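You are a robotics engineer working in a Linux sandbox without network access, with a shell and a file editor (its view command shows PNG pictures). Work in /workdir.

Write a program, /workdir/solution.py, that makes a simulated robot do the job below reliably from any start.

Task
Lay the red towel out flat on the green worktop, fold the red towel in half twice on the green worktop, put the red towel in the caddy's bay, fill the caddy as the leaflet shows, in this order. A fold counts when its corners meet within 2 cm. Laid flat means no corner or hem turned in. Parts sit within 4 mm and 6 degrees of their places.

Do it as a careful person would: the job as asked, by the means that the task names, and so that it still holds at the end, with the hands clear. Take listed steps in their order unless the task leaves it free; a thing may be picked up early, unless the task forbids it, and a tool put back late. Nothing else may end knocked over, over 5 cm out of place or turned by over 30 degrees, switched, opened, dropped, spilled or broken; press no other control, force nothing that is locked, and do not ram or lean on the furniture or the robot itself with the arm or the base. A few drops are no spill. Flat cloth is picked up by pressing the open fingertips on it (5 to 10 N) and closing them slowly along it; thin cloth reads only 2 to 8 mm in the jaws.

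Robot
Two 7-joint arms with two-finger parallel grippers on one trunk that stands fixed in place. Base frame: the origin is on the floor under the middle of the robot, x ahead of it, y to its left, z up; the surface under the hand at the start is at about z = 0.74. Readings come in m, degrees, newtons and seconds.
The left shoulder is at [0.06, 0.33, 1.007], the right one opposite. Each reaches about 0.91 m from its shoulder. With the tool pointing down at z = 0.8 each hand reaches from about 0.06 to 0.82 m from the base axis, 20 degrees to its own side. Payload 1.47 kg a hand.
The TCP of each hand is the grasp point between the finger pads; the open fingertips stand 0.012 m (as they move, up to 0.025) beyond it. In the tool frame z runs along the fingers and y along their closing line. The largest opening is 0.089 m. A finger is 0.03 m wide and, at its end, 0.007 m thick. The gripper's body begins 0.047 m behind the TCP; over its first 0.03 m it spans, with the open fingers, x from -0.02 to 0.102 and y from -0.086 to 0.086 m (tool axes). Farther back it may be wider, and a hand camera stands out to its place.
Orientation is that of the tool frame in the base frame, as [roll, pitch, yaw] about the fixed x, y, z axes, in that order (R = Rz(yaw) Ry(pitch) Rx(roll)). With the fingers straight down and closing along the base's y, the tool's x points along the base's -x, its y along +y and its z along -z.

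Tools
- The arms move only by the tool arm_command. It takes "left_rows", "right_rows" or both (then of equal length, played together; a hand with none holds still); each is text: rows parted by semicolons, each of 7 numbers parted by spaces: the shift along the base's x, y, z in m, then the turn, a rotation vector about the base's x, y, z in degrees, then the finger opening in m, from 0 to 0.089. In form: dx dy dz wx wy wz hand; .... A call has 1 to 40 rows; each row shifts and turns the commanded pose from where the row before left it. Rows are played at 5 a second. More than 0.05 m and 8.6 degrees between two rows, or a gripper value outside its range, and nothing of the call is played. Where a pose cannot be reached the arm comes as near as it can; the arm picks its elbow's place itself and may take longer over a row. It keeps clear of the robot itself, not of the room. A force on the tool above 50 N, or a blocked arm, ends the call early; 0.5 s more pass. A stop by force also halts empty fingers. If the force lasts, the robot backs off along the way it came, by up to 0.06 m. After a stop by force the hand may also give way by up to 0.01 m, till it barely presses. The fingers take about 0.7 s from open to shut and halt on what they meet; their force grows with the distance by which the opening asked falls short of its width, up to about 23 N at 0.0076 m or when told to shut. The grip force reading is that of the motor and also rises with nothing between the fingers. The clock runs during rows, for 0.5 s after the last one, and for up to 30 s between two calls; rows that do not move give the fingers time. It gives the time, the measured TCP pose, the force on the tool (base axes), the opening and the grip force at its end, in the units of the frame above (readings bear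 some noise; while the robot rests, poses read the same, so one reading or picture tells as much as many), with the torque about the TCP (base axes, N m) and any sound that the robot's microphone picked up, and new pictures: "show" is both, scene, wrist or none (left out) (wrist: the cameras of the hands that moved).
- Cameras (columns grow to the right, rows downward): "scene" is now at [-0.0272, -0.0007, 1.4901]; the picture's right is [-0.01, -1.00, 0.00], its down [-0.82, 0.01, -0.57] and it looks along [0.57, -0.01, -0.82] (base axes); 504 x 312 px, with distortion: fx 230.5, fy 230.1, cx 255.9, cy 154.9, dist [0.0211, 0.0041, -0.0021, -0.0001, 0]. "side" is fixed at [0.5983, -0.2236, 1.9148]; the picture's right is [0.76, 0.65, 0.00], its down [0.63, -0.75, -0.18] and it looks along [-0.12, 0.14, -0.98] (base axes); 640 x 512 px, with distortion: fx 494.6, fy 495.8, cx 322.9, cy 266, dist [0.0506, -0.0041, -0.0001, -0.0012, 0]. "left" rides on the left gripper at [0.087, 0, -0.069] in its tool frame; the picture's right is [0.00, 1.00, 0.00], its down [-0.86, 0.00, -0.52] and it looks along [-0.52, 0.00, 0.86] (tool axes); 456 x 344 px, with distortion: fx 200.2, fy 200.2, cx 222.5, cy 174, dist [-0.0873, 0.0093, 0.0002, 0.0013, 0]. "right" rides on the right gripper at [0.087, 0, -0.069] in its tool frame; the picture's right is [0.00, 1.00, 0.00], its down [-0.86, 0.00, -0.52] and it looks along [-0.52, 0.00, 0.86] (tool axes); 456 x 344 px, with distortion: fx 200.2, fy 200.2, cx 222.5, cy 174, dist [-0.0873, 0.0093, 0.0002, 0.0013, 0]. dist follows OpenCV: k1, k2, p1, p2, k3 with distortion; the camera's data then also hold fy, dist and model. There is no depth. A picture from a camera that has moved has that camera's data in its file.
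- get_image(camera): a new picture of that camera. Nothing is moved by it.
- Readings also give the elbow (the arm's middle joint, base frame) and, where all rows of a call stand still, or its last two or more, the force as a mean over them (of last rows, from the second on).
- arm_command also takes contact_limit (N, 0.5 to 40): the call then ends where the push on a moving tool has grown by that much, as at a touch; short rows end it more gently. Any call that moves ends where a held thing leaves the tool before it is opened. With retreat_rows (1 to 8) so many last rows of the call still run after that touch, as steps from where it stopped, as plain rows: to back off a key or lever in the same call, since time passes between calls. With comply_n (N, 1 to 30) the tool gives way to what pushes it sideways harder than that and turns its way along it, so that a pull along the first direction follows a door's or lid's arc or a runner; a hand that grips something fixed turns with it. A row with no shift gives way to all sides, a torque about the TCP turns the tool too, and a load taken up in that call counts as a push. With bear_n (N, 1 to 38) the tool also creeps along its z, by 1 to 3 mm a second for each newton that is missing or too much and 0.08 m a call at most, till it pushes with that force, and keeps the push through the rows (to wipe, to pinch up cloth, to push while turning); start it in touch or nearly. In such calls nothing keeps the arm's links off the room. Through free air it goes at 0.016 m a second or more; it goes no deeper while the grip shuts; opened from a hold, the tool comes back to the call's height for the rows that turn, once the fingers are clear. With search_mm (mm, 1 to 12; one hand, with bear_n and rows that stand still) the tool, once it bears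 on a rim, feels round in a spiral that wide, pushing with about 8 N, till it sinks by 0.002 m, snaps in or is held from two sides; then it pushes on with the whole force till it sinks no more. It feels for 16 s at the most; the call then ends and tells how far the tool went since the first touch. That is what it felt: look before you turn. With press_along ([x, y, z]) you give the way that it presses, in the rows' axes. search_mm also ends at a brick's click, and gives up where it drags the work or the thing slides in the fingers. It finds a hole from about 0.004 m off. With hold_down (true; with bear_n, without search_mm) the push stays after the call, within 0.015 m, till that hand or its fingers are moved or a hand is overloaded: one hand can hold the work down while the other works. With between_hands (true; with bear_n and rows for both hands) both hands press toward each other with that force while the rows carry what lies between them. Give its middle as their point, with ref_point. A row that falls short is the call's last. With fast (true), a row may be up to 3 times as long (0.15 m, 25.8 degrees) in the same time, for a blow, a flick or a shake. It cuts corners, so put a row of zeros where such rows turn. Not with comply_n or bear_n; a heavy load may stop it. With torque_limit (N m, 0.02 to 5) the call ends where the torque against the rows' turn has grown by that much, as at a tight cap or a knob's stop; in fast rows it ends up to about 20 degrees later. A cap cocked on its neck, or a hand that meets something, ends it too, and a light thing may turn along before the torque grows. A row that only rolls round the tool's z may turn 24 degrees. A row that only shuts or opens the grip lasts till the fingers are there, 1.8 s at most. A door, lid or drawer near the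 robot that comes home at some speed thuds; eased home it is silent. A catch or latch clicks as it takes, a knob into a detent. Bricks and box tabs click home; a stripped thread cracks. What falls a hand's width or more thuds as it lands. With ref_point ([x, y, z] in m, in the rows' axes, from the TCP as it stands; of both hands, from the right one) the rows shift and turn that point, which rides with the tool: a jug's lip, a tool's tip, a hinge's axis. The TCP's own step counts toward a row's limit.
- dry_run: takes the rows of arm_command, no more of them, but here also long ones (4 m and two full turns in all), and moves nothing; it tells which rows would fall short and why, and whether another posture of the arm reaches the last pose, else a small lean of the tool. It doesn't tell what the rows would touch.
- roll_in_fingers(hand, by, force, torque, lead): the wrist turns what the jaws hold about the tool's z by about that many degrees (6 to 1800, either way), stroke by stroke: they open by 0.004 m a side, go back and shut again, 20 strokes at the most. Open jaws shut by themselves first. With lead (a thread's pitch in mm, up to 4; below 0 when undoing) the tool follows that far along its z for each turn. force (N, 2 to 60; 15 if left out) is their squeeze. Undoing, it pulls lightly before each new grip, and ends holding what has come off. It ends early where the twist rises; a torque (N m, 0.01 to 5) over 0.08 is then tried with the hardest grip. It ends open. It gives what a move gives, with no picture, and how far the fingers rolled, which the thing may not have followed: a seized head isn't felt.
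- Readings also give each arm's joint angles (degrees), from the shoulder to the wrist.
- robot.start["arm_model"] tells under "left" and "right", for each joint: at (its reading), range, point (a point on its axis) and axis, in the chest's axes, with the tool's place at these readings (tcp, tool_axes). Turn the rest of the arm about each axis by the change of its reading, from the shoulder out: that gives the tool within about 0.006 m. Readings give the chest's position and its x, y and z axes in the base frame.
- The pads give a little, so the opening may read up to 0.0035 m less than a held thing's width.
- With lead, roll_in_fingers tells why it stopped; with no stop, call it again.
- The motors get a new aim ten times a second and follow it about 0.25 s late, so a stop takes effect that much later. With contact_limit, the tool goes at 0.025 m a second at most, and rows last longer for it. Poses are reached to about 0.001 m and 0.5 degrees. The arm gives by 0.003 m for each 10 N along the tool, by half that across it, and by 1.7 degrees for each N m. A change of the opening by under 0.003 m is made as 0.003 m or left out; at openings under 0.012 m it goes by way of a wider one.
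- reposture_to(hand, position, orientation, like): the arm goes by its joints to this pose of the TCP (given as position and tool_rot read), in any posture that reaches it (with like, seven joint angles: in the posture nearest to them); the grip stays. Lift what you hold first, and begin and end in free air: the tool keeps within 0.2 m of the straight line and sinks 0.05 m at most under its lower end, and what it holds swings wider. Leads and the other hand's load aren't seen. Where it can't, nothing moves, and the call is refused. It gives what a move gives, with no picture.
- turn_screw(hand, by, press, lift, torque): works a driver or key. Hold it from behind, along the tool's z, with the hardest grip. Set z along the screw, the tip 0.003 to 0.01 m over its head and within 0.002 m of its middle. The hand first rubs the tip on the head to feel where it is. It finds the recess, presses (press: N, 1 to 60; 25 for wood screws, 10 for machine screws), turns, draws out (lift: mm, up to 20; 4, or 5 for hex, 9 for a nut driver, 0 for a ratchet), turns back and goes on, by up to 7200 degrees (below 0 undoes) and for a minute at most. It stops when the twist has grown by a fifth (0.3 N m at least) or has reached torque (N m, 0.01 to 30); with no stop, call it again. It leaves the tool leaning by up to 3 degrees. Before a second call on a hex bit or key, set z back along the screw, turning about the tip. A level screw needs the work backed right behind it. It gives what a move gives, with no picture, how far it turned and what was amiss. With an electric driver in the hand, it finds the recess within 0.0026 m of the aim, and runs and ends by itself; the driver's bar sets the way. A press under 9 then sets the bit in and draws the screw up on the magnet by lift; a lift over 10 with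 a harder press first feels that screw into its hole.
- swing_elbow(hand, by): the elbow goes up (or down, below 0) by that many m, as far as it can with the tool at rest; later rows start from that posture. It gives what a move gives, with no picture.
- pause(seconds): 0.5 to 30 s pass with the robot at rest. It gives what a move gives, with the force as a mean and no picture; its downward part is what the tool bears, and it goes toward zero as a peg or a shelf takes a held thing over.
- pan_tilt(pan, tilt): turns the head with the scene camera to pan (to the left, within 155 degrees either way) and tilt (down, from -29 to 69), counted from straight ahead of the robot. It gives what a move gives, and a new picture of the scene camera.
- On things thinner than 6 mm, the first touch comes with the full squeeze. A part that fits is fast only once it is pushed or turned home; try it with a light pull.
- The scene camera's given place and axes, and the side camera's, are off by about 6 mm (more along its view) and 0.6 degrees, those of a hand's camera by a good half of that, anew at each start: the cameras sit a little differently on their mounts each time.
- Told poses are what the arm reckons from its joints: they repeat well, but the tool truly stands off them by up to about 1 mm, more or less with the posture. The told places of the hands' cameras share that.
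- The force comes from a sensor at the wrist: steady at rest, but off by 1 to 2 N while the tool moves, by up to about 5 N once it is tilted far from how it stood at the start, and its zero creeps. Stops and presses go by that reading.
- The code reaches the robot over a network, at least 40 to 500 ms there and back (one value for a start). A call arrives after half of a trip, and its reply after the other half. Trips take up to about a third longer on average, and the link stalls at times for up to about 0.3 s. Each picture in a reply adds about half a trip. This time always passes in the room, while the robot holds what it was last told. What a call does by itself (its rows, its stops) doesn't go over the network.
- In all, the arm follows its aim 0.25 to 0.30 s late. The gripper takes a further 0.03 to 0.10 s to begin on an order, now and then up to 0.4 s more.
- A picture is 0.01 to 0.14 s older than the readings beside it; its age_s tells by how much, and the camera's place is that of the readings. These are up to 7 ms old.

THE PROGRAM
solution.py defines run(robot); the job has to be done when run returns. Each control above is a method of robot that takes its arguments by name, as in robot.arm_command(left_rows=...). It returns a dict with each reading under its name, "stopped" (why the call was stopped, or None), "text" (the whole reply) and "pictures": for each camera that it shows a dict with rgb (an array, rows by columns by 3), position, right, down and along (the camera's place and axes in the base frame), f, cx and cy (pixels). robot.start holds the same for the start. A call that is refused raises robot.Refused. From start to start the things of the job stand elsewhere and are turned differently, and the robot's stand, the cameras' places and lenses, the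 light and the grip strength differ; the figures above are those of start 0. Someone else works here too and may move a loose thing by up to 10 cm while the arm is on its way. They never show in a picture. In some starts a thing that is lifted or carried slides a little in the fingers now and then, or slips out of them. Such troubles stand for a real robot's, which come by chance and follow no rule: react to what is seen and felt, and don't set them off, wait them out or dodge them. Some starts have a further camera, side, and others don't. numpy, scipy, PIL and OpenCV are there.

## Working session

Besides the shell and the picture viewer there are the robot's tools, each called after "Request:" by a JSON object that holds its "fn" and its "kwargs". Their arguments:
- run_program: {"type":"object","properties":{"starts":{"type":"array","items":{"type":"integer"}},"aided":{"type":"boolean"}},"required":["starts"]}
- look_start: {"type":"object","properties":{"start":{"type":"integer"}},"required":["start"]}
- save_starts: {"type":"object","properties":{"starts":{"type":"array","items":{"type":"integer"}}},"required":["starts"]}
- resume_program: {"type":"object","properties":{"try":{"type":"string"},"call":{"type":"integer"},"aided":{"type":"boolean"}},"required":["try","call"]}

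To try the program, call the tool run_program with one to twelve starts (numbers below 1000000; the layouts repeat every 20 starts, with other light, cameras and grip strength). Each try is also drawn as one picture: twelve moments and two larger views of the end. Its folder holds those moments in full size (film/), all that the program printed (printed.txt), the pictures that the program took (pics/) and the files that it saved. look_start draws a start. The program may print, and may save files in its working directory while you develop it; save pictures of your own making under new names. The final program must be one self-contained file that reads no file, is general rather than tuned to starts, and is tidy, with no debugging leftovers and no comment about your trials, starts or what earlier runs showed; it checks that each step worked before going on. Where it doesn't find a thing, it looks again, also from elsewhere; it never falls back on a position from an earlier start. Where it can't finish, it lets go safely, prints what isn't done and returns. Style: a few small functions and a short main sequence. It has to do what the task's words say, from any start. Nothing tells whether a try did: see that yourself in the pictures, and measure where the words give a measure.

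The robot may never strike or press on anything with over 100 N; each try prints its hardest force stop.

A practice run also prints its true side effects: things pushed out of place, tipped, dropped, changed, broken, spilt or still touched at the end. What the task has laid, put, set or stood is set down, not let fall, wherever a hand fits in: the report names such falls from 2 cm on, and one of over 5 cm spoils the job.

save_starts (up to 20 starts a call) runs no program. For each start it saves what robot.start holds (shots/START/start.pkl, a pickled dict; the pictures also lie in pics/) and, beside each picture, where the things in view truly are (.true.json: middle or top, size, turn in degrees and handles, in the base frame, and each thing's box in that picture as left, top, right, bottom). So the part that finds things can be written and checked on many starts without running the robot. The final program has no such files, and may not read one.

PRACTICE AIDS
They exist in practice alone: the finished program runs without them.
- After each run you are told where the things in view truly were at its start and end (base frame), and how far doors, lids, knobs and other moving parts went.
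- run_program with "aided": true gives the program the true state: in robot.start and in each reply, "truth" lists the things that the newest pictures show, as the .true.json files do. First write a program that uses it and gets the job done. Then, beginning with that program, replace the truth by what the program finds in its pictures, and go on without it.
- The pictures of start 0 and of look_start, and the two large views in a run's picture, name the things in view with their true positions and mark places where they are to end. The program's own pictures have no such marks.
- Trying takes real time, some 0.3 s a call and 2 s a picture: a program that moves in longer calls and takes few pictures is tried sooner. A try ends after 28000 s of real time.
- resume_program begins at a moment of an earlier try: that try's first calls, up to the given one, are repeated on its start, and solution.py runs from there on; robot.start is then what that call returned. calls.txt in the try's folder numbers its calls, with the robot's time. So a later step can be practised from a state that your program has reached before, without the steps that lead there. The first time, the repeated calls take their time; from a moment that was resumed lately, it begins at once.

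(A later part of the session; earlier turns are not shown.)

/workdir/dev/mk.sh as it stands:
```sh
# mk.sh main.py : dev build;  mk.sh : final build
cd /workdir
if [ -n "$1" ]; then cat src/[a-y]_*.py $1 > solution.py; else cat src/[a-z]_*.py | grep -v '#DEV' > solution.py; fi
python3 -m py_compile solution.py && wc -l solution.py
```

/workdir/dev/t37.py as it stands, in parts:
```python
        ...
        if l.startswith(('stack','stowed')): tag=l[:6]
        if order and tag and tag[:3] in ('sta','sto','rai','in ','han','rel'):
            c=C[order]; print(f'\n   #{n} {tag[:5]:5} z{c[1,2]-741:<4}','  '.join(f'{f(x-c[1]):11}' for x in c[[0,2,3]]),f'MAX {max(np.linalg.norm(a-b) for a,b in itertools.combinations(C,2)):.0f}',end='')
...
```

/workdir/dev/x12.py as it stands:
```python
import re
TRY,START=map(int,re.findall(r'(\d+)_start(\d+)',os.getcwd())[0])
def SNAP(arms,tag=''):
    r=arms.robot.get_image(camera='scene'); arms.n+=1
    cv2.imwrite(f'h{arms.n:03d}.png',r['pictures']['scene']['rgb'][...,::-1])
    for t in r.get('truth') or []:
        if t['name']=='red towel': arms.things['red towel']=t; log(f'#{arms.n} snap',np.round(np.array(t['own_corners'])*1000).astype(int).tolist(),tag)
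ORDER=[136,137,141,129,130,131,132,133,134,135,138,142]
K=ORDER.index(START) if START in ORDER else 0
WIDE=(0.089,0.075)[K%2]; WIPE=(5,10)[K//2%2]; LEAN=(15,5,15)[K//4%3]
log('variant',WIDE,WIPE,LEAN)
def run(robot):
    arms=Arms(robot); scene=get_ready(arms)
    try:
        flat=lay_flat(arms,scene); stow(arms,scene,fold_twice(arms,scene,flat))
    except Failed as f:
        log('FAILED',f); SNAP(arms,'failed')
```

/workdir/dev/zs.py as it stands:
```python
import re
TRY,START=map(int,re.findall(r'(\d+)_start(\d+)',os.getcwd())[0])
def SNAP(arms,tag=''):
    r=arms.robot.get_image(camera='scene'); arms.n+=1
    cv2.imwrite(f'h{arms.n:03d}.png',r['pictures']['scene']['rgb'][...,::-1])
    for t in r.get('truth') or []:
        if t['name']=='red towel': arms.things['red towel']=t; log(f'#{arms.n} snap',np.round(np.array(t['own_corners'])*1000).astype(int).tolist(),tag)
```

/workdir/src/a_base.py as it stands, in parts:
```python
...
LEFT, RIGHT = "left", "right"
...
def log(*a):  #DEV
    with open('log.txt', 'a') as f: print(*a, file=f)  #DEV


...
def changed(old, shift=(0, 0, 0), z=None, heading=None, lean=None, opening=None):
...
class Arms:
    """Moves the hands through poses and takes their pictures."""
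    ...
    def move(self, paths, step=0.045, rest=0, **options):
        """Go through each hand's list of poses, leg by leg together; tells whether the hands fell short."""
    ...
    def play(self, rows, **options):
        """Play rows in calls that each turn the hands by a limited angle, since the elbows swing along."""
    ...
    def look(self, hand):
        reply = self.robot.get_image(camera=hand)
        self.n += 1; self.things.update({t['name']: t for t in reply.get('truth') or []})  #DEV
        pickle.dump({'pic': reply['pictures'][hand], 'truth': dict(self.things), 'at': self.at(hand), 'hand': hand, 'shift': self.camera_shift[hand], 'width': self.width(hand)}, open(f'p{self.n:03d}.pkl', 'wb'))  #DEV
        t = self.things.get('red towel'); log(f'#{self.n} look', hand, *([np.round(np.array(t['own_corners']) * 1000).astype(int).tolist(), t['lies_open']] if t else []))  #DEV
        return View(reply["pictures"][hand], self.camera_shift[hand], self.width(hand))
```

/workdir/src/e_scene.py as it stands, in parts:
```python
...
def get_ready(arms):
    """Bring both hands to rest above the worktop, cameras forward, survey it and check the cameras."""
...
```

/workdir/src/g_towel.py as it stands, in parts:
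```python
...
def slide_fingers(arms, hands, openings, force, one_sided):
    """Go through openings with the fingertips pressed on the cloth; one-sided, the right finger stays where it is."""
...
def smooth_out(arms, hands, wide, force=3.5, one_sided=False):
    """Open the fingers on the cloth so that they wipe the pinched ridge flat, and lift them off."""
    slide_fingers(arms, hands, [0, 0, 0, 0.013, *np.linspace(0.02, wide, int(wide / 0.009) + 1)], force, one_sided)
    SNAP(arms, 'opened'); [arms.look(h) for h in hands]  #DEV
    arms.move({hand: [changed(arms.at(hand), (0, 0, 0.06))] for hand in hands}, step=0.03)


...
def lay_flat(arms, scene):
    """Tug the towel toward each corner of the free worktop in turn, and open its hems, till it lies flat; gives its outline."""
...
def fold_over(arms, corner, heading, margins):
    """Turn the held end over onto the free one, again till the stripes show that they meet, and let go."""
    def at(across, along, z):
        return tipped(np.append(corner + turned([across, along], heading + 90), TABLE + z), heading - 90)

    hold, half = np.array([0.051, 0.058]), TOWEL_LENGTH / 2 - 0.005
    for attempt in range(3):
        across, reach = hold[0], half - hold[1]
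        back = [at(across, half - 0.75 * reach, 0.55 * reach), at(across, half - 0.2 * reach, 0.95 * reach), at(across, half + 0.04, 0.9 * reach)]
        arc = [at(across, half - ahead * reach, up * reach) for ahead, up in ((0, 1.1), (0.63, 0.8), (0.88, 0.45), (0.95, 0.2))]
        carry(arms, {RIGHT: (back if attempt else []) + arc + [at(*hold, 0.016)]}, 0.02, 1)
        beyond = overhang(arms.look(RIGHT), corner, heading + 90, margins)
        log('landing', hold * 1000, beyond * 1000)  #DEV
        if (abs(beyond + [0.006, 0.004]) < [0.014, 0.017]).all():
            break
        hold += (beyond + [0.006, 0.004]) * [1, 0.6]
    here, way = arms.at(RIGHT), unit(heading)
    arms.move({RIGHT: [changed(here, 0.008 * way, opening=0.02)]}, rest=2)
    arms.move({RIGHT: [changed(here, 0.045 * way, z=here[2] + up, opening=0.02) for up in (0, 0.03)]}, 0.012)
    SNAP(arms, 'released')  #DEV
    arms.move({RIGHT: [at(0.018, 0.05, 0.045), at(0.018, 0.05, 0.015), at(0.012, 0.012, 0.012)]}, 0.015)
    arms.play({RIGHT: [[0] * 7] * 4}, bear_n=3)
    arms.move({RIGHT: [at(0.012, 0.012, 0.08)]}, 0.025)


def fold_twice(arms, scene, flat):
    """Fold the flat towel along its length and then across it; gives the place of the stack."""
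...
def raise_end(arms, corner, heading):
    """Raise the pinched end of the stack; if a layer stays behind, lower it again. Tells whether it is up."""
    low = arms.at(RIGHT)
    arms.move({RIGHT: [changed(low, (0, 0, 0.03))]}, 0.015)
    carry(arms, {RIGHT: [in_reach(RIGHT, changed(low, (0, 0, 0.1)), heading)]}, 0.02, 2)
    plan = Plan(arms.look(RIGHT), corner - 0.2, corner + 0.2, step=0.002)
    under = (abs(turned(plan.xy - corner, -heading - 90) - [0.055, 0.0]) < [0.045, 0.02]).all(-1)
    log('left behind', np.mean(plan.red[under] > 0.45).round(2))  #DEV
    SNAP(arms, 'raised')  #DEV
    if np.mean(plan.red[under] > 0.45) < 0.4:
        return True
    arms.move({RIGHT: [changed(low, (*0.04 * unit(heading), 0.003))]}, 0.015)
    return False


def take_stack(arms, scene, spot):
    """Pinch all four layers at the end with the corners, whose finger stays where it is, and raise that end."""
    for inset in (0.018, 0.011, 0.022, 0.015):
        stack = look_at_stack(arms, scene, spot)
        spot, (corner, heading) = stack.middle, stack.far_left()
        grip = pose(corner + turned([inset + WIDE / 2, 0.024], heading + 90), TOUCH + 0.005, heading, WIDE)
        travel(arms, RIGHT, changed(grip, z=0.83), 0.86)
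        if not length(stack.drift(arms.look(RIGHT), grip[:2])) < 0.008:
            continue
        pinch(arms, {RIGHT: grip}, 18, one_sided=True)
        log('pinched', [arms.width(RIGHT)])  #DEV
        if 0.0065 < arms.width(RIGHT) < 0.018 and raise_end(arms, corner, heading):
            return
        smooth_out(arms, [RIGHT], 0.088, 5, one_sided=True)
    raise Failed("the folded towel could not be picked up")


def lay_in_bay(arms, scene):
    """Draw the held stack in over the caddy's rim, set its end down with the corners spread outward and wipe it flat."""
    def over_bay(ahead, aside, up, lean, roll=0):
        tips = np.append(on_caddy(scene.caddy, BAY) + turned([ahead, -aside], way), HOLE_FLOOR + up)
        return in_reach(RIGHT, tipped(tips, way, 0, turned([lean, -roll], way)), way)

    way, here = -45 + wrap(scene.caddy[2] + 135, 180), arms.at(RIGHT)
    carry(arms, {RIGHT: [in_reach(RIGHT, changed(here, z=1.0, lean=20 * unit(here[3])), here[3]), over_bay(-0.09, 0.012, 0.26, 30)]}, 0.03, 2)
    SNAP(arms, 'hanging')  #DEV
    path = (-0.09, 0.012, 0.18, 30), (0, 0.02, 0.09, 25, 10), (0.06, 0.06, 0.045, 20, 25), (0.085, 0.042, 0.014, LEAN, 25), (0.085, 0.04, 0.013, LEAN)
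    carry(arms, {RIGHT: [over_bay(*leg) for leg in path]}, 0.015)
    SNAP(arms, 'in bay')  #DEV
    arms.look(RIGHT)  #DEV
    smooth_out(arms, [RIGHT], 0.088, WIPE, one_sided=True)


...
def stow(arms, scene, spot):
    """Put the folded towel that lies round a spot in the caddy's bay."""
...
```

View /workdir/view/a.png

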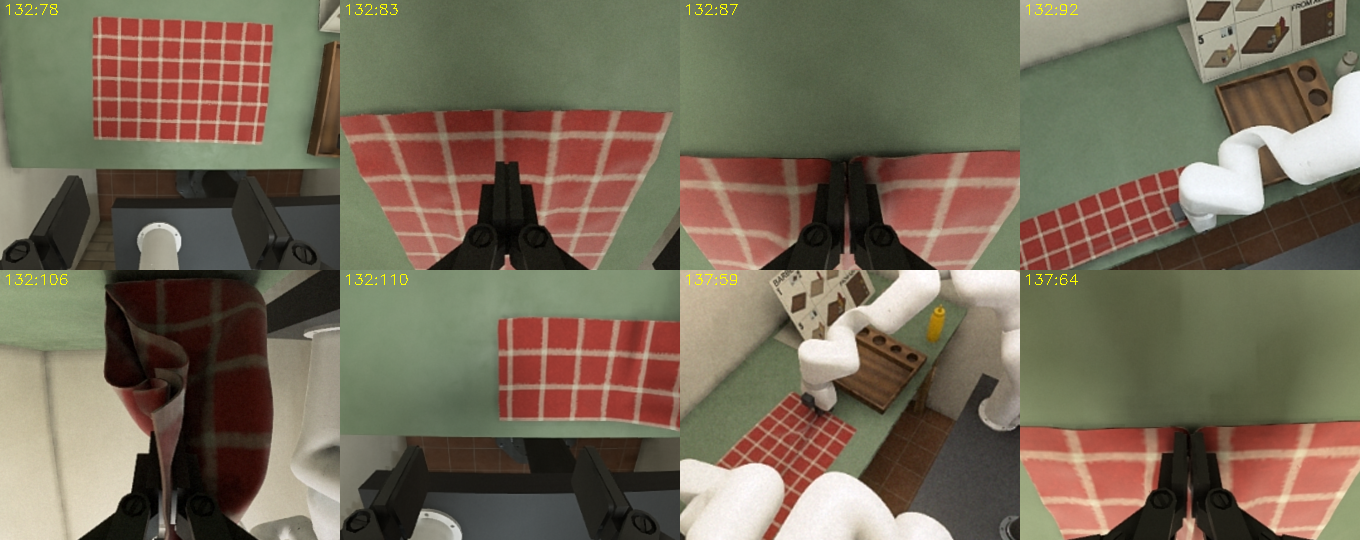

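```bash
cd /workdir; cp src/g_towel.py dev/g_towel_055.py; python3 - <<'E'
s=open('src/g_towel.py').read()
def rep(a,b):
    global s
    assert s.count(a)==1,a
    s=s.replace(a,b)
rep("hold, half = np.array([0.051, 0.058])","hold, half = np.array([0.047, 0.06])")
rep("if (abs(beyond + [0.006, 0.004]) < [0.014, 0.017]).all():","if (abs(beyond + [0.002, 0.006]) < [0.014, 0.017]).all():")
rep("hold += (beyond + [0.006, 0.004]) * [1, 0.6]","hold += (beyond + [0.002, 0.006]) * [1, 0.6]")
rep("""    arms.move({RIGHT: [at(0.018, 0.05, 0.045), at(0.018, 0.05, 0.015), at(0.012, 0.012, 0.012)]}, 0.015)
    arms.play({RIGHT: [[0] * 7] * 4}, bear_n=3)
    arms.move({RIGHT: [at(0.012, 0.012, 0.08)]}, 0.025)
""","""    arms.move({RIGHT: [changed(at(0.017, 0.056, z), opening=0.035) for z in (0.045, 0.007)]}, 0.015)
    slide_fingers(arms, [RIGHT], [0.035, 0.035, *np.linspace(0.035, 0.071, 7)], STRETCH, one_sided=True)
    SNAP(arms, 'stretched'); arms.look(RIGHT)  #DEV
    arms.move({RIGHT: [changed(arms.at(RIGHT), (0, 0, 0.06))]}, 0.025)
""")
rep("> 0.45) < 0.4:","> 0.45) < 0.3:")
rep("for inset in (0.018, 0.011, 0.022, 0.015):","for inset in (0.02, 0.025, 0.015, 0.022):")
rep("path = (-0.09, 0.012, 0.18, 30), (0, 0.02, 0.09, 25, 10), (0.06, 0.06, 0.045, 20, 25), (0.085, 0.042, 0.014, LEAN, 25), (0.085, 0.04, 0.013, LEAN)",
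    "path = (-0.09, 0.012, 0.18, 30), (0, 0.02, 0.09, 25, 10), (AHEAD, 0.06, 0.045, 20, 25), (0.085, 0.042, 0.014, 15, 25), (0.085, 0.04, 0.013, 15)")
rep("smooth_out(arms, [RIGHT], 0.088, WIPE, one_sided=True)","smooth_out(arms, [RIGHT], WIDE + 0.01, 10, one_sided=True)")
open('src/g_towel.py','w').write(s)
E
cat > dev/m9.py <<'E'
ORDER=[143,144,145,146,147,148,149,150,152,153,154,156]
K=ORDER.index(START) if START in ORDER else 0
STRETCH=(3,6)[K%2]; WIDE=(0.075,0.062)[K//2%2]; AHEAD=(0.06,0.092,0.092)[K//4%3]
log('variant',STRETCH,WIDE,AHEAD)
def run(robot):
    arms=Arms(robot); scene=get_ready(arms)
    try:
        flat=lay_flat(arms,scene); stow(arms,scene,fold_twice(arms,scene,flat))
    except Failed as f:
        log('FAILED',f); SNAP(arms,'failed')
E
cat dev/zs.py dev/m9.py > dev/x12.py; sh dev/mk.sh dev/x12.py
sed -i "s/('sta','sto','rai','in ','han','rel')/('sta','sto','rai','in ','han','rel','str')/" dev/t37.py
```

```text
1515 solution.py
```

Request:
{"fn": "run_program", "kwargs": {"starts": [143,144,145,146,147,148,149,150,152,153,154,156], "aided": true}}

```text
start 143: the program ran to its end; ended at 264 s after 126 calls; force stops 0; side effects: none; picture: runs/056_start143/film.png
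truly, at the start (base frame, m): red towel middle [0.557, 0.456, 0.757], its own corners [[0.528, 0.535, 0.741], [0.451, 0.417, 0.741], [0.555, 0.313, 0.741], [0.725, 0.423, 0.741]], 34% lying open; green worktop top [0.56, 0.0, 0.74], turned 90.0 degrees; caddy's bay top [0.465, -0.241, 0.746], turned -87.0 degrees; barbecue caddy middle [0.466, -0.275, 0.757], turned -87.0 degrees; ketchup bottle middle [0.433, -0.594, 0.818], turned 78.0 degrees; mustard bottle middle [0.336, -0.513, 0.818], turned -176.0 degrees; salt pot middle [0.457, -0.489, 0.781], turned -4.0 degrees; pepper pot middle [0.558, -0.584, 0.781], turned 102.0 degrees; leaflet middle [0.729, -0.355, 0.873], turned -89.0 degrees
truly, at the end (base frame, m): red towel middle [0.473, -0.26, 0.752], its own corners [[0.588, -0.288, 0.753], [0.575, -0.314, 0.747], [0.581, -0.292, 0.754], [0.583, -0.286, 0.754]], 25% lying open; green worktop top [0.56, 0.0, 0.74], turned 90.0 degrees; caddy's bay top [0.465, -0.241, 0.746], turned -87.0 degrees; barbecue caddy middle [0.466, -0.275, 0.757], turned -87.0 degrees; ketchup bottle middle [0.433, -0.594, 0.818], turned 78.0 degrees; mustard bottle middle [0.336, -0.513, 0.818], turned -176.0 degrees; salt pot middle [0.457, -0.489, 0.781], turned -4.0 degrees; pepper pot middle [0.558, -0.584, 0.781], turned 102.0 degrees; leaflet middle [0.729, -0.355, 0.873], turned -89.0 degrees

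start 144: the program ran to its end; ended at 247 s after 116 calls; force stops 0; side effects: none; picture: runs/056_start144/film.png
truly, at the start (base frame, m): red towel middle [0.388, 0.388, 0.757], its own corners [[0.362, 0.458, 0.741], [0.262, 0.346, 0.741], [0.398, 0.252, 0.741], [0.566, 0.396, 0.741]], 37% lying open; green worktop top [0.46, 0.0, 0.74], turned 90.0 degrees; caddy's bay top [0.352, -0.199, 0.746], turned -82.0 degrees; barbecue caddy middle [0.357, -0.233, 0.757], turned -82.0 degrees; ketchup bottle middle [0.325, -0.621, 0.818], turned 20.0 degrees; mustard bottle middle [0.445, -0.474, 0.818], turned 52.0 degrees; salt pot middle [0.445, -0.58, 0.781], turned 120.0 degrees; pepper pot middle [0.325, -0.516, 0.781], turned -9.0 degrees; leaflet middle [0.634, -0.34, 0.873], turned -90.0 degrees
truly, at the end (base frame, m): red towel middle [0.363, -0.212, 0.754], its own corners [[0.477, -0.223, 0.75], [0.47, -0.232, 0.747], [0.465, -0.245, 0.749], [0.47, -0.241, 0.747]], 24% lying open; green worktop top [0.46, 0.0, 0.74], turned 90.0 degrees; caddy's bay top [0.352, -0.199, 0.746], turned -82.0 degrees; barbecue caddy middle [0.357, -0.233, 0.757], turned -82.0 degrees; ketchup bottle middle [0.325, -0.621, 0.818], turned 20.0 degrees; mustard bottle middle [0.445, -0.474, 0.818], turned 52.0 degrees; salt pot middle [0.445, -0.58, 0.781], turned 120.0 degrees; pepper pot middle [0.325, -0.516, 0.781], turned -9.0 degrees; leaflet middle [0.634, -0.34, 0.873], turned -90.0 degrees

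start 145: the program ran to its end; ended at 305 s after 132 calls; force stops 0; side effects: none; picture: runs/056_start145/film.png
truly, at the start (base frame, m): red towel middle [0.605, 0.319, 0.757], its own corners [[0.588, 0.396, 0.741], [0.486, 0.282, 0.742], [0.6, 0.181, 0.741], [0.759, 0.324, 0.741]], 33% lying open; green worktop top [0.61, -0.05, 0.74], turned 90.0 degrees; caddy's bay top [0.512, -0.293, 0.746], turned -91.0 degrees; barbecue caddy middle [0.511, -0.327, 0.757], turned -91.0 degrees; ketchup bottle middle [0.63, -0.543, 0.818], turned -96.0 degrees; mustard bottle middle [0.473, -0.614, 0.818], turned 59.0 degrees; salt pot middle [0.566, -0.631, 0.781], turned 80.0 degrees; pepper pot middle [0.539, -0.516, 0.781], turned 92.0 degrees; leaflet middle [0.784, -0.39, 0.873], turned -90.0 degrees
truly, at the end (base frame, m): red towel middle [0.505, -0.294, 0.754], its own corners [[0.599, -0.344, 0.747], [0.528, -0.317, 0.747], [0.616, -0.347, 0.748], [0.607, -0.347, 0.748]], 25% lying open; green worktop top [0.61, -0.05, 0.74], turned 90.0 degrees; caddy's bay top [0.512, -0.293, 0.746], turned -91.0 degrees; barbecue caddy middle [0.511, -0.327, 0.757], turned -91.0 degrees; ketchup bottle middle [0.63, -0.543, 0.818], turned -96.0 degrees; mustard bottle middle [0.473, -0.614, 0.818], turned 59.0 degrees; salt pot middle [0.566, -0.631, 0.781], turned 80.0 degrees; pepper pot middle [0.539, -0.516, 0.781], turned 92.0 degrees; leaflet middle [0.784, -0.39, 0.873], turned -90.0 degrees

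start 146: the program ran to its end; ended at 340 s after 158 calls; force stops 0; side effects: none; picture: runs/056_start146/film.png
truly, at the start (base frame, m): red towel middle [0.546, 0.381, 0.757], its own corners [[0.506, 0.434, 0.741], [0.43, 0.304, 0.741], [0.553, 0.225, 0.741], [0.695, 0.439, 0.741]], 35% lying open; green worktop top [0.56, -0.05, 0.74], turned 90.0 degrees; caddy's bay top [0.463, -0.212, 0.746], turned -89.0 degrees; barbecue caddy middle [0.463, -0.246, 0.757], turned -89.0 degrees; ketchup bottle middle [0.455, -0.509, 0.818], turned 122.0 degrees; mustard bottle middle [0.392, -0.653, 0.818], turned -141.0 degrees; salt pot middle [0.474, -0.661, 0.781], turned -30.0 degrees; pepper pot middle [0.573, -0.514, 0.781], turned 95.0 degrees
truly, at the end (base frame, m): red towel middle [0.451, -0.227, 0.755], its own corners [[0.587, -0.261, 0.748], [0.552, -0.276, 0.75], [0.545, -0.277, 0.748], [0.537, -0.275, 0.747]], 24% lying open; green worktop top [0.56, -0.05, 0.74], turned 90.0 degrees; caddy's bay top [0.463, -0.212, 0.746], turned -89.0 degrees; barbecue caddy middle [0.463, -0.246, 0.757], turned -89.0 degrees; ketchup bottle middle [0.455, -0.509, 0.818], turned 122.0 degrees; mustard bottle middle [0.392, -0.653, 0.818], turned -141.0 degrees; salt pot middle [0.474, -0.661, 0.781], turned -30.0 degrees; pepper pot middle [0.573, -0.514, 0.781], turned 95.0 degrees; leaflet middle [0.734, -0.39, 0.873], turned -90.0 degrees

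start 147: the program ran to its end; ended at 292 s after 120 calls; force stops 0; side effects: none; picture: runs/056_start147/film.png
truly, at the start (base frame, m): red towel middle [0.484, 0.405, 0.76], its own corners [[0.425, 0.471, 0.741], [0.392, 0.336, 0.752], [0.519, 0.285, 0.741], [0.594, 0.481, 0.741]], 29% lying open; green worktop top [0.46, 0.05, 0.74], turned 90.0 degrees; caddy's bay top [0.34, -0.209, 0.746], turned -91.0 degrees; barbecue caddy middle [0.339, -0.243, 0.757], turned -91.0 degrees; ketchup bottle middle [0.371, -0.457, 0.818], turned 166.0 degrees; mustard bottle middle [0.236, -0.434, 0.818], turned 91.0 degrees; salt pot middle [0.444, -0.472, 0.781], turned 55.0 degrees; pepper pot middle [0.329, -0.525, 0.781], turned 179.0 degrees; leaflet middle [0.608, -0.285, 0.873], turned -89.0 degrees
truly, at the end (base frame, m): red towel middle [0.358, -0.216, 0.754], its own corners [[0.461, -0.265, 0.747], [0.441, -0.254, 0.747], [0.451, -0.271, 0.751], [0.459, -0.263, 0.749]], 24% lying open; green worktop top [0.46, 0.05, 0.74], turned 90.0 degrees; caddy's bay top [0.34, -0.209, 0.746], turned -91.0 degrees; barbecue caddy middle [0.339, -0.243, 0.757], turned -91.0 degrees; ketchup bottle middle [0.371, -0.457, 0.818], turned 166.0 degrees; mustard bottle middle [0.236, -0.434, 0.818], turned 91.0 degrees; salt pot middle [0.444, -0.472, 0.781], turned 55.0 degrees; pepper pot middle [0.329, -0.525, 0.781], turned 179.0 degrees; leaflet middle [0.608, -0.285, 0.873], turned -89.0 degrees

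start 148: the program ran to its end; ended at 302 s after 137 calls; force stops 0; side effects: none; picture: runs/056_start148/film.png
truly, at the start (base frame, m): red towel middle [0.552, 0.279, 0.759], its own corners [[0.498, 0.333, 0.741], [0.463, 0.2, 0.741], [0.589, 0.159, 0.741], [0.71, 0.315, 0.741]], 30% lying open; green worktop top [0.61, -0.1, 0.74], turned 90.0 degrees; caddy's bay top [0.525, -0.334, 0.746], turned -180.0 degrees; barbecue caddy middle [0.491, -0.335, 0.757], turned -180.0 degrees; ketchup bottle middle [0.471, -0.525, 0.818], turned -9.0 degrees; mustard bottle middle [0.595, -0.568, 0.818], turned 14.0 degrees; salt pot middle [0.638, -0.655, 0.781], turned 160.0 degrees; pepper pot middle [0.428, -0.629, 0.781], turned 45.0 degrees; leaflet middle [0.783, -0.49, 0.873], turned -90.0 degrees
truly, at the end (base frame, m): red towel middle [0.508, -0.353, 0.753], its own corners [[0.471, -0.44, 0.75], [0.481, -0.454, 0.752], [0.483, -0.454, 0.751], [0.482, -0.453, 0.749]], 22% lying open; green worktop top [0.61, -0.1, 0.74], turned 90.0 degrees; caddy's bay top [0.525, -0.334, 0.746], turned -180.0 degrees; barbecue caddy middle [0.491, -0.335, 0.757], turned -180.0 degrees; ketchup bottle middle [0.471, -0.525, 0.818], turned -9.0 degrees; mustard bottle middle [0.595, -0.568, 0.818], turned 14.0 degrees; salt pot middle [0.638, -0.655, 0.781], turned 160.0 degrees; pepper pot middle [0.428, -0.629, 0.781], turned 45.0 degrees; leaflet middle [0.783, -0.49, 0.873], turned -90.0 degrees

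start 149: the program ran to its end; ended at 473 s after 208 calls; force stops 0; side effects: none; picture: runs/056_start149/film.png
truly, at the start (base frame, m): red towel middle [0.417, 0.258, 0.759], its own corners [[0.351, 0.309, 0.741], [0.337, 0.15, 0.741], [0.509, 0.174, 0.741], [0.535, 0.375, 0.741]], 32% lying open; green worktop top [0.46, -0.1, 0.74], turned 90.0 degrees; caddy's bay top [0.346, -0.265, 0.746], turned -87.0 degrees; barbecue caddy middle [0.347, -0.299, 0.757], turned -87.0 degrees; ketchup bottle middle [0.308, -0.537, 0.818], turned 100.0 degrees; mustard bottle middle [0.375, -0.609, 0.818], turned 76.0 degrees; salt pot middle [0.482, -0.538, 0.781], turned 148.0 degrees; pepper pot middle [0.326, -0.692, 0.781], turned 61.0 degrees; leaflet middle [0.634, -0.44, 0.873], turned -90.0 degrees
truly, at the end (base frame, m): red towel middle [0.37, -0.277, 0.754], its own corners [[0.469, -0.307, 0.762], [0.47, -0.301, 0.759], [0.469, -0.301, 0.757], [0.467, -0.3, 0.755]], 23% lying open; green worktop top [0.46, -0.1, 0.74], turned 90.0 degrees; caddy's bay top [0.346, -0.265, 0.746], turned -87.0 degrees; barbecue caddy middle [0.347, -0.299, 0.757], turned -87.0 degrees; ketchup bottle middle [0.308, -0.537, 0.818], turned 100.0 degrees; mustard bottle middle [0.375, -0.609, 0.818], turned 76.0 degrees; salt pot middle [0.482, -0.538, 0.781], turned 148.0 degrees; pepper pot middle [0.326, -0.692, 0.781], turned 61.0 degrees; leaflet middle [0.634, -0.44, 0.873], turned -90.0 degrees

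start 150: the program ran to its end; ended at 392 s after 177 calls; force stops 0; side effects: none; picture: runs/056_start150/film.png
truly, at the start (base frame, m): red towel middle [0.553, 0.316, 0.758], its own corners [[0.49, 0.349, 0.741], [0.478, 0.201, 0.742], [0.646, 0.228, 0.741], [0.682, 0.421, 0.741]], 33% lying open; green worktop top [0.61, -0.1, 0.74], turned 90.0 degrees; caddy's bay top [0.501, -0.291, 0.746], turned -94.0 degrees; barbecue caddy middle [0.498, -0.325, 0.757], turned -94.0 degrees; ketchup bottle middle [0.406, -0.661, 0.818], turned 102.0 degrees; mustard bottle middle [0.494, -0.584, 0.818], turned -156.0 degrees; salt pot middle [0.634, -0.575, 0.781], turned -107.0 degrees; pepper pot middle [0.655, -0.66, 0.781], turned -117.0 degrees; leaflet middle [0.768, -0.32, 0.873], turned -92.0 degrees
truly, at the end (base frame, m): red towel middle [0.474, -0.204, 0.759], its own corners [[0.616, -0.357, 0.754], [0.481, -0.235, 0.759], [0.506, -0.075, 0.742], [0.501, -0.075, 0.741]], 33% lying open; green worktop top [0.61, -0.1, 0.74], turned 90.0 degrees; caddy's bay top [0.501, -0.291, 0.746], turned -94.0 degrees; barbecue caddy middle [0.498, -0.324, 0.757], turned -94.0 degrees; ketchup bottle middle [0.406, -0.661, 0.818], turned 102.0 degrees; mustard bottle middle [0.494, -0.584, 0.818], turned -156.0 degrees; salt pot middle [0.634, -0.575, 0.781], turned -107.0 degrees; pepper pot middle [0.655, -0.66, 0.781], turned -117.0 degrees; leaflet middle [0.768, -0.32, 0.873], turned -92.0 degrees

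start 152: the program ran to its end; ended at 282 s after 137 calls; force stops 0; side effects: none; picture: runs/056_start152/film.png
truly, at the start (base frame, m): red towel middle [0.523, 0.395, 0.756], its own corners [[0.462, 0.449, 0.741], [0.446, 0.302, 0.741], [0.613, 0.292, 0.741], [0.666, 0.489, 0.741]], 34% lying open; green worktop top [0.56, 0.05, 0.74], turned 90.0 degrees; caddy's bay top [0.456, -0.18, 0.746], turned -93.0 degrees; barbecue caddy middle [0.454, -0.214, 0.757], turned -93.0 degrees; ketchup bottle middle [0.444, -0.554, 0.818], turned -80.0 degrees; mustard bottle middle [0.433, -0.45, 0.818], turned 172.0 degrees; salt pot middle [0.536, -0.424, 0.781], turned -120.0 degrees; pepper pot middle [0.327, -0.501, 0.781], turned -82.0 degrees; leaflet middle [0.73, -0.274, 0.873], turned -90.0 degrees
truly, at the end (base frame, m): red towel middle [0.476, -0.209, 0.756], its own corners [[0.561, -0.25, 0.753], [0.564, -0.245, 0.756], [0.568, -0.239, 0.756], [0.567, -0.237, 0.756]], 21% lying open; green worktop top [0.56, 0.05, 0.74], turned 90.0 degrees; caddy's bay top [0.456, -0.18, 0.746], turned -93.0 degrees; barbecue caddy middle [0.454, -0.214, 0.757], turned -93.0 degrees; ketchup bottle middle [0.444, -0.554, 0.818], turned -80.0 degrees; mustard bottle middle [0.433, -0.45, 0.818], turned 172.0 degrees; salt pot middle [0.536, -0.424, 0.781], turned -120.0 degrees; pepper pot middle [0.327, -0.501, 0.781], turned -82.0 degrees; leaflet middle [0.73, -0.274, 0.873], turned -90.0 degrees

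start 153: the program ran to its end; ended at 226 s after 107 calls; force stops 0; side effects: none; picture: runs/056_start153/film.png
truly, at the start (base frame, m): red towel middle [0.636, 0.329, 0.757], its own corners [[0.572, 0.376, 0.741], [0.568, 0.236, 0.741], [0.712, 0.213, 0.741], [0.807, 0.415, 0.741]], 35% lying open; green worktop top [0.66, -0.05, 0.74], turned 90.0 degrees; caddy's bay top [0.568, -0.23, 0.746], turned -97.0 degrees; barbecue caddy middle [0.564, -0.263, 0.757], turned -97.0 degrees; ketchup bottle middle [0.502, -0.673, 0.818], turned -18.0 degrees; mustard bottle middle [0.445, -0.602, 0.818], turned -175.0 degrees; salt pot middle [0.657, -0.513, 0.781], turned -95.0 degrees; pepper pot middle [0.431, -0.471, 0.781], turned -17.0 degrees; leaflet middle [0.834, -0.39, 0.873], turned -90.0 degrees
truly, at the end (base frame, m): red towel middle [0.584, -0.247, 0.753], its own corners [[0.662, -0.304, 0.75], [0.675, -0.3, 0.756], [0.682, -0.295, 0.758], [0.678, -0.291, 0.756]], 23% lying open; green worktop top [0.66, -0.05, 0.74], turned 90.0 degrees; caddy's bay top [0.568, -0.23, 0.746], turned -97.0 degrees; barbecue caddy middle [0.564, -0.263, 0.757], turned -97.0 degrees; ketchup bottle middle [0.502, -0.673, 0.818], turned -18.0 degrees; mustard bottle middle [0.445, -0.602, 0.818], turned -175.0 degrees; salt pot middle [0.657, -0.513, 0.781], turned -95.0 degrees; pepper pot middle [0.431, -0.471, 0.781], turned -17.0 degrees; leaflet middle [0.834, -0.39, 0.873], turned -90.0 degrees

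start 154: the program ran to its end; ended at 373 s after 141 calls; force stops 0; side effects: none; picture: runs/056_start154/film.png
truly, at the start (base frame, m): red towel middle [0.505, 0.402, 0.757], its own corners [[0.456, 0.449, 0.741], [0.417, 0.357, 0.75], [0.579, 0.285, 0.741], [0.656, 0.476, 0.741]], 33% lying open; green worktop top [0.51, -0.05, 0.74], turned 90.0 degrees; caddy's bay top [0.404, -0.221, 0.746], turned -102.0 degrees; barbecue caddy middle [0.397, -0.254, 0.757], turned -102.0 degrees; ketchup bottle middle [0.288, -0.48, 0.818], turned -152.0 degrees; mustard bottle middle [0.401, -0.519, 0.818], turned -57.0 degrees; salt pot middle [0.321, -0.586, 0.781], turned -44.0 degrees; pepper pot middle [0.436, -0.625, 0.781], turned 158.0 degrees; leaflet middle [0.682, -0.356, 0.873], turned -90.0 degrees
truly, at the end (base frame, m): red towel middle [0.419, -0.215, 0.753], its own corners [[0.527, -0.262, 0.749], [0.522, -0.254, 0.747], [0.504, -0.284, 0.747], [0.52, -0.266, 0.751]], 24% lying open; green worktop top [0.51, -0.05, 0.74], turned 90.0 degrees; caddy's bay top [0.404, -0.221, 0.746], turned -102.0 degrees; barbecue caddy middle [0.397, -0.254, 0.757], turned -102.0 degrees; ketchup bottle middle [0.288, -0.48, 0.818], turned -152.0 degrees; mustard bottle middle [0.401, -0.519, 0.818], turned -57.0 degrees; salt pot middle [0.321, -0.586, 0.781], turned -44.0 degrees; pepper pot middle [0.436, -0.625, 0.781], turned 158.0 degrees; leaflet middle [0.682, -0.356, 0.873], turned -90.0 degrees

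start 156: the program ran to its end; ended at 234 s after 109 calls; force stops 0; side effects: none; picture: runs/056_start156/film.png
truly, at the start (base frame, m): red towel middle [0.639, 0.382, 0.758], its own corners [[0.587, 0.443, 0.741], [0.544, 0.331, 0.763], [0.663, 0.239, 0.741], [0.792, 0.43, 0.741]], 32% lying open; green worktop top [0.61, -0.05, 0.74], turned 90.0 degrees; caddy's bay top [0.514, -0.273, 0.746], turned -84.0 degrees; barbecue caddy middle [0.517, -0.306, 0.757], turned -84.0 degrees; ketchup bottle middle [0.494, -0.508, 0.818], turned -4.0 degrees; mustard bottle middle [0.413, -0.576, 0.818], turned 18.0 degrees; salt pot middle [0.559, -0.548, 0.781], turned 13.0 degrees; pepper pot middle [0.57, -0.628, 0.781], turned -60.0 degrees; leaflet middle [0.784, -0.39, 0.873], turned -90.0 degrees
truly, at the end (base frame, m): red towel middle [0.467, 0.069, 0.748], its own corners [[0.513, 0.164, 0.742], [0.565, 0.146, 0.741], [0.47, 0.155, 0.747], [0.544, 0.156, 0.749]], 25% lying open; green worktop top [0.61, -0.05, 0.74], turned 90.0 degrees; caddy's bay top [0.514, -0.273, 0.746], turned -84.0 degrees; barbecue caddy middle [0.517, -0.306, 0.757], turned -84.0 degrees; ketchup bottle middle [0.494, -0.508, 0.818], turned -4.0 degrees; mustard bottle middle [0.413, -0.576, 0.818], turned 18.0 degrees; salt pot middle [0.559, -0.548, 0.781], turned 13.0 degrees; pepper pot middle [0.57, -0.628, 0.781], turned -60.0 degrees
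```

```bash
cd /workdir; python3 dev/t28.py 56 | cut -c1-230; python3 dev/t37.py 56 | grep -v hangi
```

```text
143 3 0.075 0.06 f4.4 sk15.3 sk11.5 sk4.0 tugs2 shear5,3 p28,25 F1 4,-6|-5,-8 p25,25 
   #88 corner 444,149,90 3,-6|4,1 #91 [47,60]>0,-3 rel9 str8 
   #103 stack 153,228 3,-6|7,-3 halves 1,0 MAX 8 p87 LB0.03 rai23 han28 in 21 ope30 REC bay 5687 0 #126 stowed MAX 30 | END MAX 30 
144 6 0.075 0.06 f5.6 sk16.5 sk11.6 sk5.4 tugs2 shear4,5 p23,29 F1 8,-8|-7,-9 p23,29 
   #78 corner 416,207,91 9,-8|-1,-1 #81 [47,60]>5,-7 rel23 str25 
   #93 stack 160,228 9,-8|9,-8 halves 12,-6 MAX 25 p104 LB0.02 rai19 han20 in 20 ope24 REC bay 5570 0 #116 stowed MAX 25 | END MAX 25 
145 3 0.062 0.06 f5.4 sk0.6 tugs3 shear1,1 p24,24 F1 -5,-1|-4,-2 p24,35 
   #78 corner 508,86,91 -5,-2|-1,-31 #81 [47,60]>1,-6 rel19 str18 
   #93 stack 157,226 -5,-1|0,7 halves 4,5 MAX 12 p132 LB0.42 rai94 ope49 
   #108 stack 158,235 33,-18|-3,10 halves -15,21 MAX 48 p103 LB0.0 rai74 han77 in 91 ope93 REC bay 6312 0 #132 stowed MAX 93 | END MAX 93 
146 6 0.062 0.06 f48.3 scrape#41 f3.5 sk1.1 tugs5 shear4,0 p30,30 F1 4,1|4,1 p22,30 
   #107 corner 446,170,90 -6,12|4,0 #110 [47,60]>-3,-7 rel19 str18 
   #122 stack 159,226 -11,10|4,1 halves -8,4 MAX 19 p115 LB0.62 rai85 ope34 
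   #138 stack 158,230 6,-31|4,0 halves -9,-18 MAX 34 p81 LB0.0 rai33 han34 in 43 ope45 bay 5095 0 #158 stowed MAX 52 | END MAX 52 
147 3 0.075 0.092 f3.5 sk3.1 tugs3 shear6,1 p24,24 F1 -5,-4|-6,-2 p24,24 
   #85 corner 420,168,89 -5,-3|4,-1 #88 [47,60]>-4,-6 rel9 str7 
   #100 stack 154,223 -5,-4|6,-4 halves 0,-3 MAX 7 p72 LB0.04 rai28 han27 in 21 ope23 bay 5611 0 #120 stowed MAX 23 | END MAX 23 
148 6 0.075 0.092 f5.6 sk-8.1 sk-4.3 sk-1.0 sk-1.1 tugs2 shear-2,-1 p25,25 F1 2,-2|5,0 p25,25 
   #102 corner 496,89,89 -5,6|6,0 #105 [47,60]>-1,-7 rel15 str15 
   #117 stack 155,226 -6,9|6,0 halves -6,4 MAX 15 p77 LB0.06 rai12 han15 in 15 ope20 bay 5081 0 #137 stowed MAX 18 | END MAX 18 
149 3 0.062 0.092 f26.8 scrape#44 f30.9 scrape#79 f7.6 sk-9.1 sk-4.8 sk-1.9 sk-1.1 tugs6 shear-1,-1 p24,24 F1 4,-1|7,-1 p24,27 
   #173 corner 414,125,89 -4,8|6,-1 #176 [47,60]>-1,-7 rel17 str15 
   #188 stack 154,226 -5,3|6,-1 halves -6,1 MAX 12 p76 LB0.12 rai10 han9 in 7 ope10 bay 5162 0 #208 stowed MAX 10 | END MAX 10 
150 6 0.062 0.092 f47.3 scrape#41 f4.3 sk-1.3 sk2.5 tugs6 shear0,5 p28,24 F1 3,2|3,-1 p20,20 
   #124 corner 503,88,89 -17,23|3,-1 #127 [47,60]>-3,-1 rel27 str29 
   #139 stack 158,224 -25,-7|2,-1 halves 6,-3 MAX 26 p120 LB0.36 rai79 ope46 
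   #154 stack 161,235 -12,-44|5,-2 halves 10,-22 MAX 46 p97 LB0.05 rai104 han328 in 309 ope305 bay 6515 2492 #176 stowed MAX 305 #176 FAILED the towel did not come to lie in the bay fai305 | END MAX 305 
152 3 0.075 0.092 f4.6 sk-8.6 sk-4.0 sk-2.8 sk-1.4 tugs2 shear2,-1 p23,23 F1 3,0|6,-1 p23,23 
   #101 corner 451,207,88 -5,6|5,-1 #104 [47,60]>-3,-8 rel24 str21 
   #116 stack 162,227 -5,3|4,-1 halves -12,10 MAX 21 p74 LB0.1 rai8 han9 in 7 ope15 bay 4492 0 #137 stowed MAX 15 | END MAX 15 
153 6 0.075 0.092 f6.1 sk-5.0 sk0.1 tugs1 shear-3,3 p27,27 F1 1,0|5,1 p20,25 
   #71 corner 552,165,89 -7,11|5,1 #74 [47,60]>-2,6 rel28 str23 
   #86 stack 160,225 -6,7|5,1 halves -12,10 MAX 22 p73 LB0.02 rai15 han17 in 18 ope24 bay 5451 0 #107 stowed MAX 23 | END MAX 23 
154 3 0.062 0.092 f26.4 scrape#47 f7.8 sk5.6 tugs5 shear5,11 p25,25 F1 -4,-4|-10,-6 p25,28 
   #104 corner 415,189,91 -5,-5|2,0 #107 [47,60]>-1,-6 rel15 str16 
   #119 stack 157,227 -5,-4|7,-8 halves 7,-6 MAX 16 p104 LB0.17 rai14 han13 in 16 ope37 bay 5891 0 #141 stowed MAX 35 | END MAX 35 
156 6 0.062 0.092 f5.3 sk-0.5 tugs3 shear-7,-1 p23,23 F1 -3,1|-5,-1 p23,29 
   #78 corner 498,124,90 -3,2|3,0 #81 [47,60]>0,-6 rel11 str11 
   #93 stack 157,223 -3,-1|8,-8 halves 2,-4 MAX 12 p115 LB0.63 rai108 ope99 
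   #108 stack 157,232 52,-18|-74,-1 halves -32,0 MAX 96 #108 FAILED the towel's end is out of shape fai96 | END MAX 96 
056_start143
   #94 relea z1    3,-6,-1      0,-2,2       5,-7,2      MAX 9
   #97 stret z1    3,-6,-1      -1,-1,2      6,-4,3      MAX 8
   #103 stack z2    3,-6,-2      -1,-2,1      6,-5,2      MAX 8 p87
   #111 raise z87   7,-4,-18     3,-3,4       10,-6,5     MAX 23
   #116 in ba z14   -7,-18,-8    -6,0,1       -12,-7,9    MAX 21
   #126 stowe z12   -13,-26,-6   -5,2,1       -7,-4,1     MAX 30
056_start144
   #84 relea z1    9,-8,-1      11,-7,0      19,-13,0    MAX 23
   #87 stret z1    9,-8,-1      12,-6,1      21,-14,1    MAX 25
   #93 stack z1    9,-8,-1      12,-6,1      21,-14,2    MAX 25 p104
   #102 raise z100  3,-6,-13     8,-6,-11     12,-11,-9   MAX 19
   #106 in ba z20   -2,-11,-11   -4,-12,-10   -10,-16,-6  MAX 20
   #116 stowe z9    -7,-9,-3     -7,-18,-3    -12,-22,-1  MAX 25
056_start145
   #84 relea z1    -5,-1,-1     1,1,4        5,-5,15     MAX 19
   #87 stret z1    -4,-1,-1     2,1,2        9,11,3      MAX 18
   #93 stack z1    -5,-1,-1     1,1,2        1,8,4       MAX 12 p132
   #101 raise z77   53,6,-77     6,0,3        10,7,6      MAX 94
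   #108 stack z0    33,-18,0     3,7,1        0,17,0      MAX 48 p103
   #117 raise z89   -8,-38,-47   0,8,0        -2,18,1     MAX 74
   #122 in ba z6    -71,16,0     8,0,1        18,0,5      MAX 91
   #132 stowe z6    -71,27,0     8,-3,1       17,-3,1     MAX 93
056_start146
   #113 relea z2    -4,0,-2      1,0,1        12,-9,3     MAX 19
   #116 stret z1    -3,-1,-1     1,0,1        12,-10,4    MAX 18
   #122 stack z2    -4,-1,-2     1,0,1        12,-10,3    MAX 19 p115
   #131 raise z2    -1,-2,-2     1,0,1        -30,6,78    MAX 85
   #138 stack z1    -4,0,-1      10,2,2       4,33,-1     MAX 34 p81
   #146 raise z77   -1,-3,1      2,2,-1       -7,29,-5    MAX 33
   #150 in ba z7    -6,0,-1      5,-1,2       36,8,-1     MAX 43
   #158 stowe z7    -8,2,-1      7,1,2        42,16,0     MAX 52
056_start147
   #91 relea z1    -5,-3,-1     -8,-2,3      -3,-7,2     MAX 9
   #94 stret z1    -5,-4,-1     -5,-3,2      1,-6,2      MAX 7
   #100 stack z1    -5,-4,-1     -5,-3,2      1,-7,2      MAX 7 p72
   #109 raise z87   4,-21,-16    6,-4,5       11,-5,6     MAX 28
   #113 in ba z13   -20,4,-4     -5,1,3       -5,-2,3     MAX 21
   #120 stowe z6    -20,11,0     -2,2,2       -10,-6,4    MAX 23
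056_start148
   #108 relea z1    -6,0,-1      0,0,2        5,-10,2     MAX 15
   #111 stret z1    -6,0,-1      0,0,2        6,-9,2      MAX 15
   #117 stack z1    -6,0,-1      0,0,2        6,-9,2      MAX 15 p77
   #125 raise z89   -4,1,-2      1,0,1        3,-8,3      MAX 12
   #130 in ba z10   1,0,-2       -3,2,3       -3,13,4     MAX 15
   #137 stowe z10   -1,1,-2      -2,0,1       -12,14,-1   MAX 18
056_start149
   #179 relea z1    -6,2,-1      0,1,1        7,-9,1      MAX 17
   #182 stret z2    -6,1,-2      0,1,2        8,-1,4      MAX 15
   #188 stack z1    -6,1,-1      0,1,2        5,-2,2      MAX 12 p76
   #196 raise z89   -4,1,-3      1,0,1        4,-1,3      MAX 10
   #201 in ba z16   3,2,0        1,-1,2       -3,-1,2     MAX 7
   #208 stowe z16   -2,1,-2      1,0,2        0,-6,5      MAX 10
056_start150
   #130 relea z1    -2,2,-1      -21,-3,2     5,4,4       MAX 27
   #133 stret z0    -2,1,0       -19,-1,2     10,1,0      MAX 29
   #139 stack z1    -2,1,-1      -20,0,2      5,7,-1      MAX 26 p120
   #147 raise z1    -5,1,-1      -28,2,11     -30,9,72    MAX 79
   #154 stack z0    -5,2,0       -18,1,3      -6,45,0     MAX 46 p97
   #162 raise z1    -5,2,-1      -15,4,2      -59,54,67   MAX 104
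   #168 in ba z1    -5,0,-1      -25,-166,16  92,-293,11  MAX 309
   #176 stowe z1    -5,0,-1      -25,-160,17  110,-282,12 MAX 305
056_start152
   #107 relea z0    -5,1,0       7,-10,3      13,-14,5    MAX 24
   #110 stret z1    -4,1,-1      8,-8,1       13,-11,1    MAX 21
   #116 stack z1    -4,1,-1      8,-8,1       13,-11,1    MAX 21 p74
   #125 raise z91   -1,-2,-2     3,-2,0       6,-4,2      MAX 8
   #129 in ba z14   -1,1,-1      -3,-3,1      -4,-4,3     MAX 7
   #137 stowe z15   -1,2,0       -4,-6,0      -7,-11,-3   MAX 15
056_start153
   #77 relea z1    -5,-1,-1     8,-10,1      15,-21,2    MAX 28
   #80 stret z0    -5,-1,-1     7,-8,1       14,-14,2    MAX 23
   #86 stack z1    -5,-1,-1     7,-7,2       13,-14,2    MAX 22 p73
   #95 raise z89   0,-4,-1      5,-6,3       6,-13,3     MAX 15
   #100 in ba z11   -3,1,-3      -9,-4,2      -17,-5,4    MAX 18
   #107 stowe z17   -4,4,-2      -7,-5,-2     -20,-9,-8   MAX 23
056_start154
   #110 relea z2    -5,-5,-2     -2,-5,3      6,-13,3     MAX 15
   #113 stret z2    -5,-4,-2     1,-4,2       8,-12,2     MAX 16
   #119 stack z2    -5,-4,-2     1,-4,2       8,-12,2     MAX 16 p104
   #128 raise z90   -3,-6,-3     2,-5,0       4,-13,1     MAX 14
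   #134 in ba z12   -4,1,-4      -7,-3,5      -15,-4,3    MAX 16
   #141 stowe z8    -5,8,-2      -7,-4,2      -23,-22,-2  MAX 35
056_start156
   #84 relea z7    -2,0,-7      -4,-1,1      4,-7,-4     MAX 11
   #87 stret z1    -3,-2,-1     -4,-1,1      4,-9,1      MAX 11
   #93 stack z5    -3,-1,-5     -4,-1,1      4,-9,-2     MAX 12 p115
   #101 raise z1    48,-14,-1    11,-6,9      -15,-27,86  MAX 108
   #108 stack z1    52,-18,-1    31,-8,7      -43,-9,5    MAX 96
```

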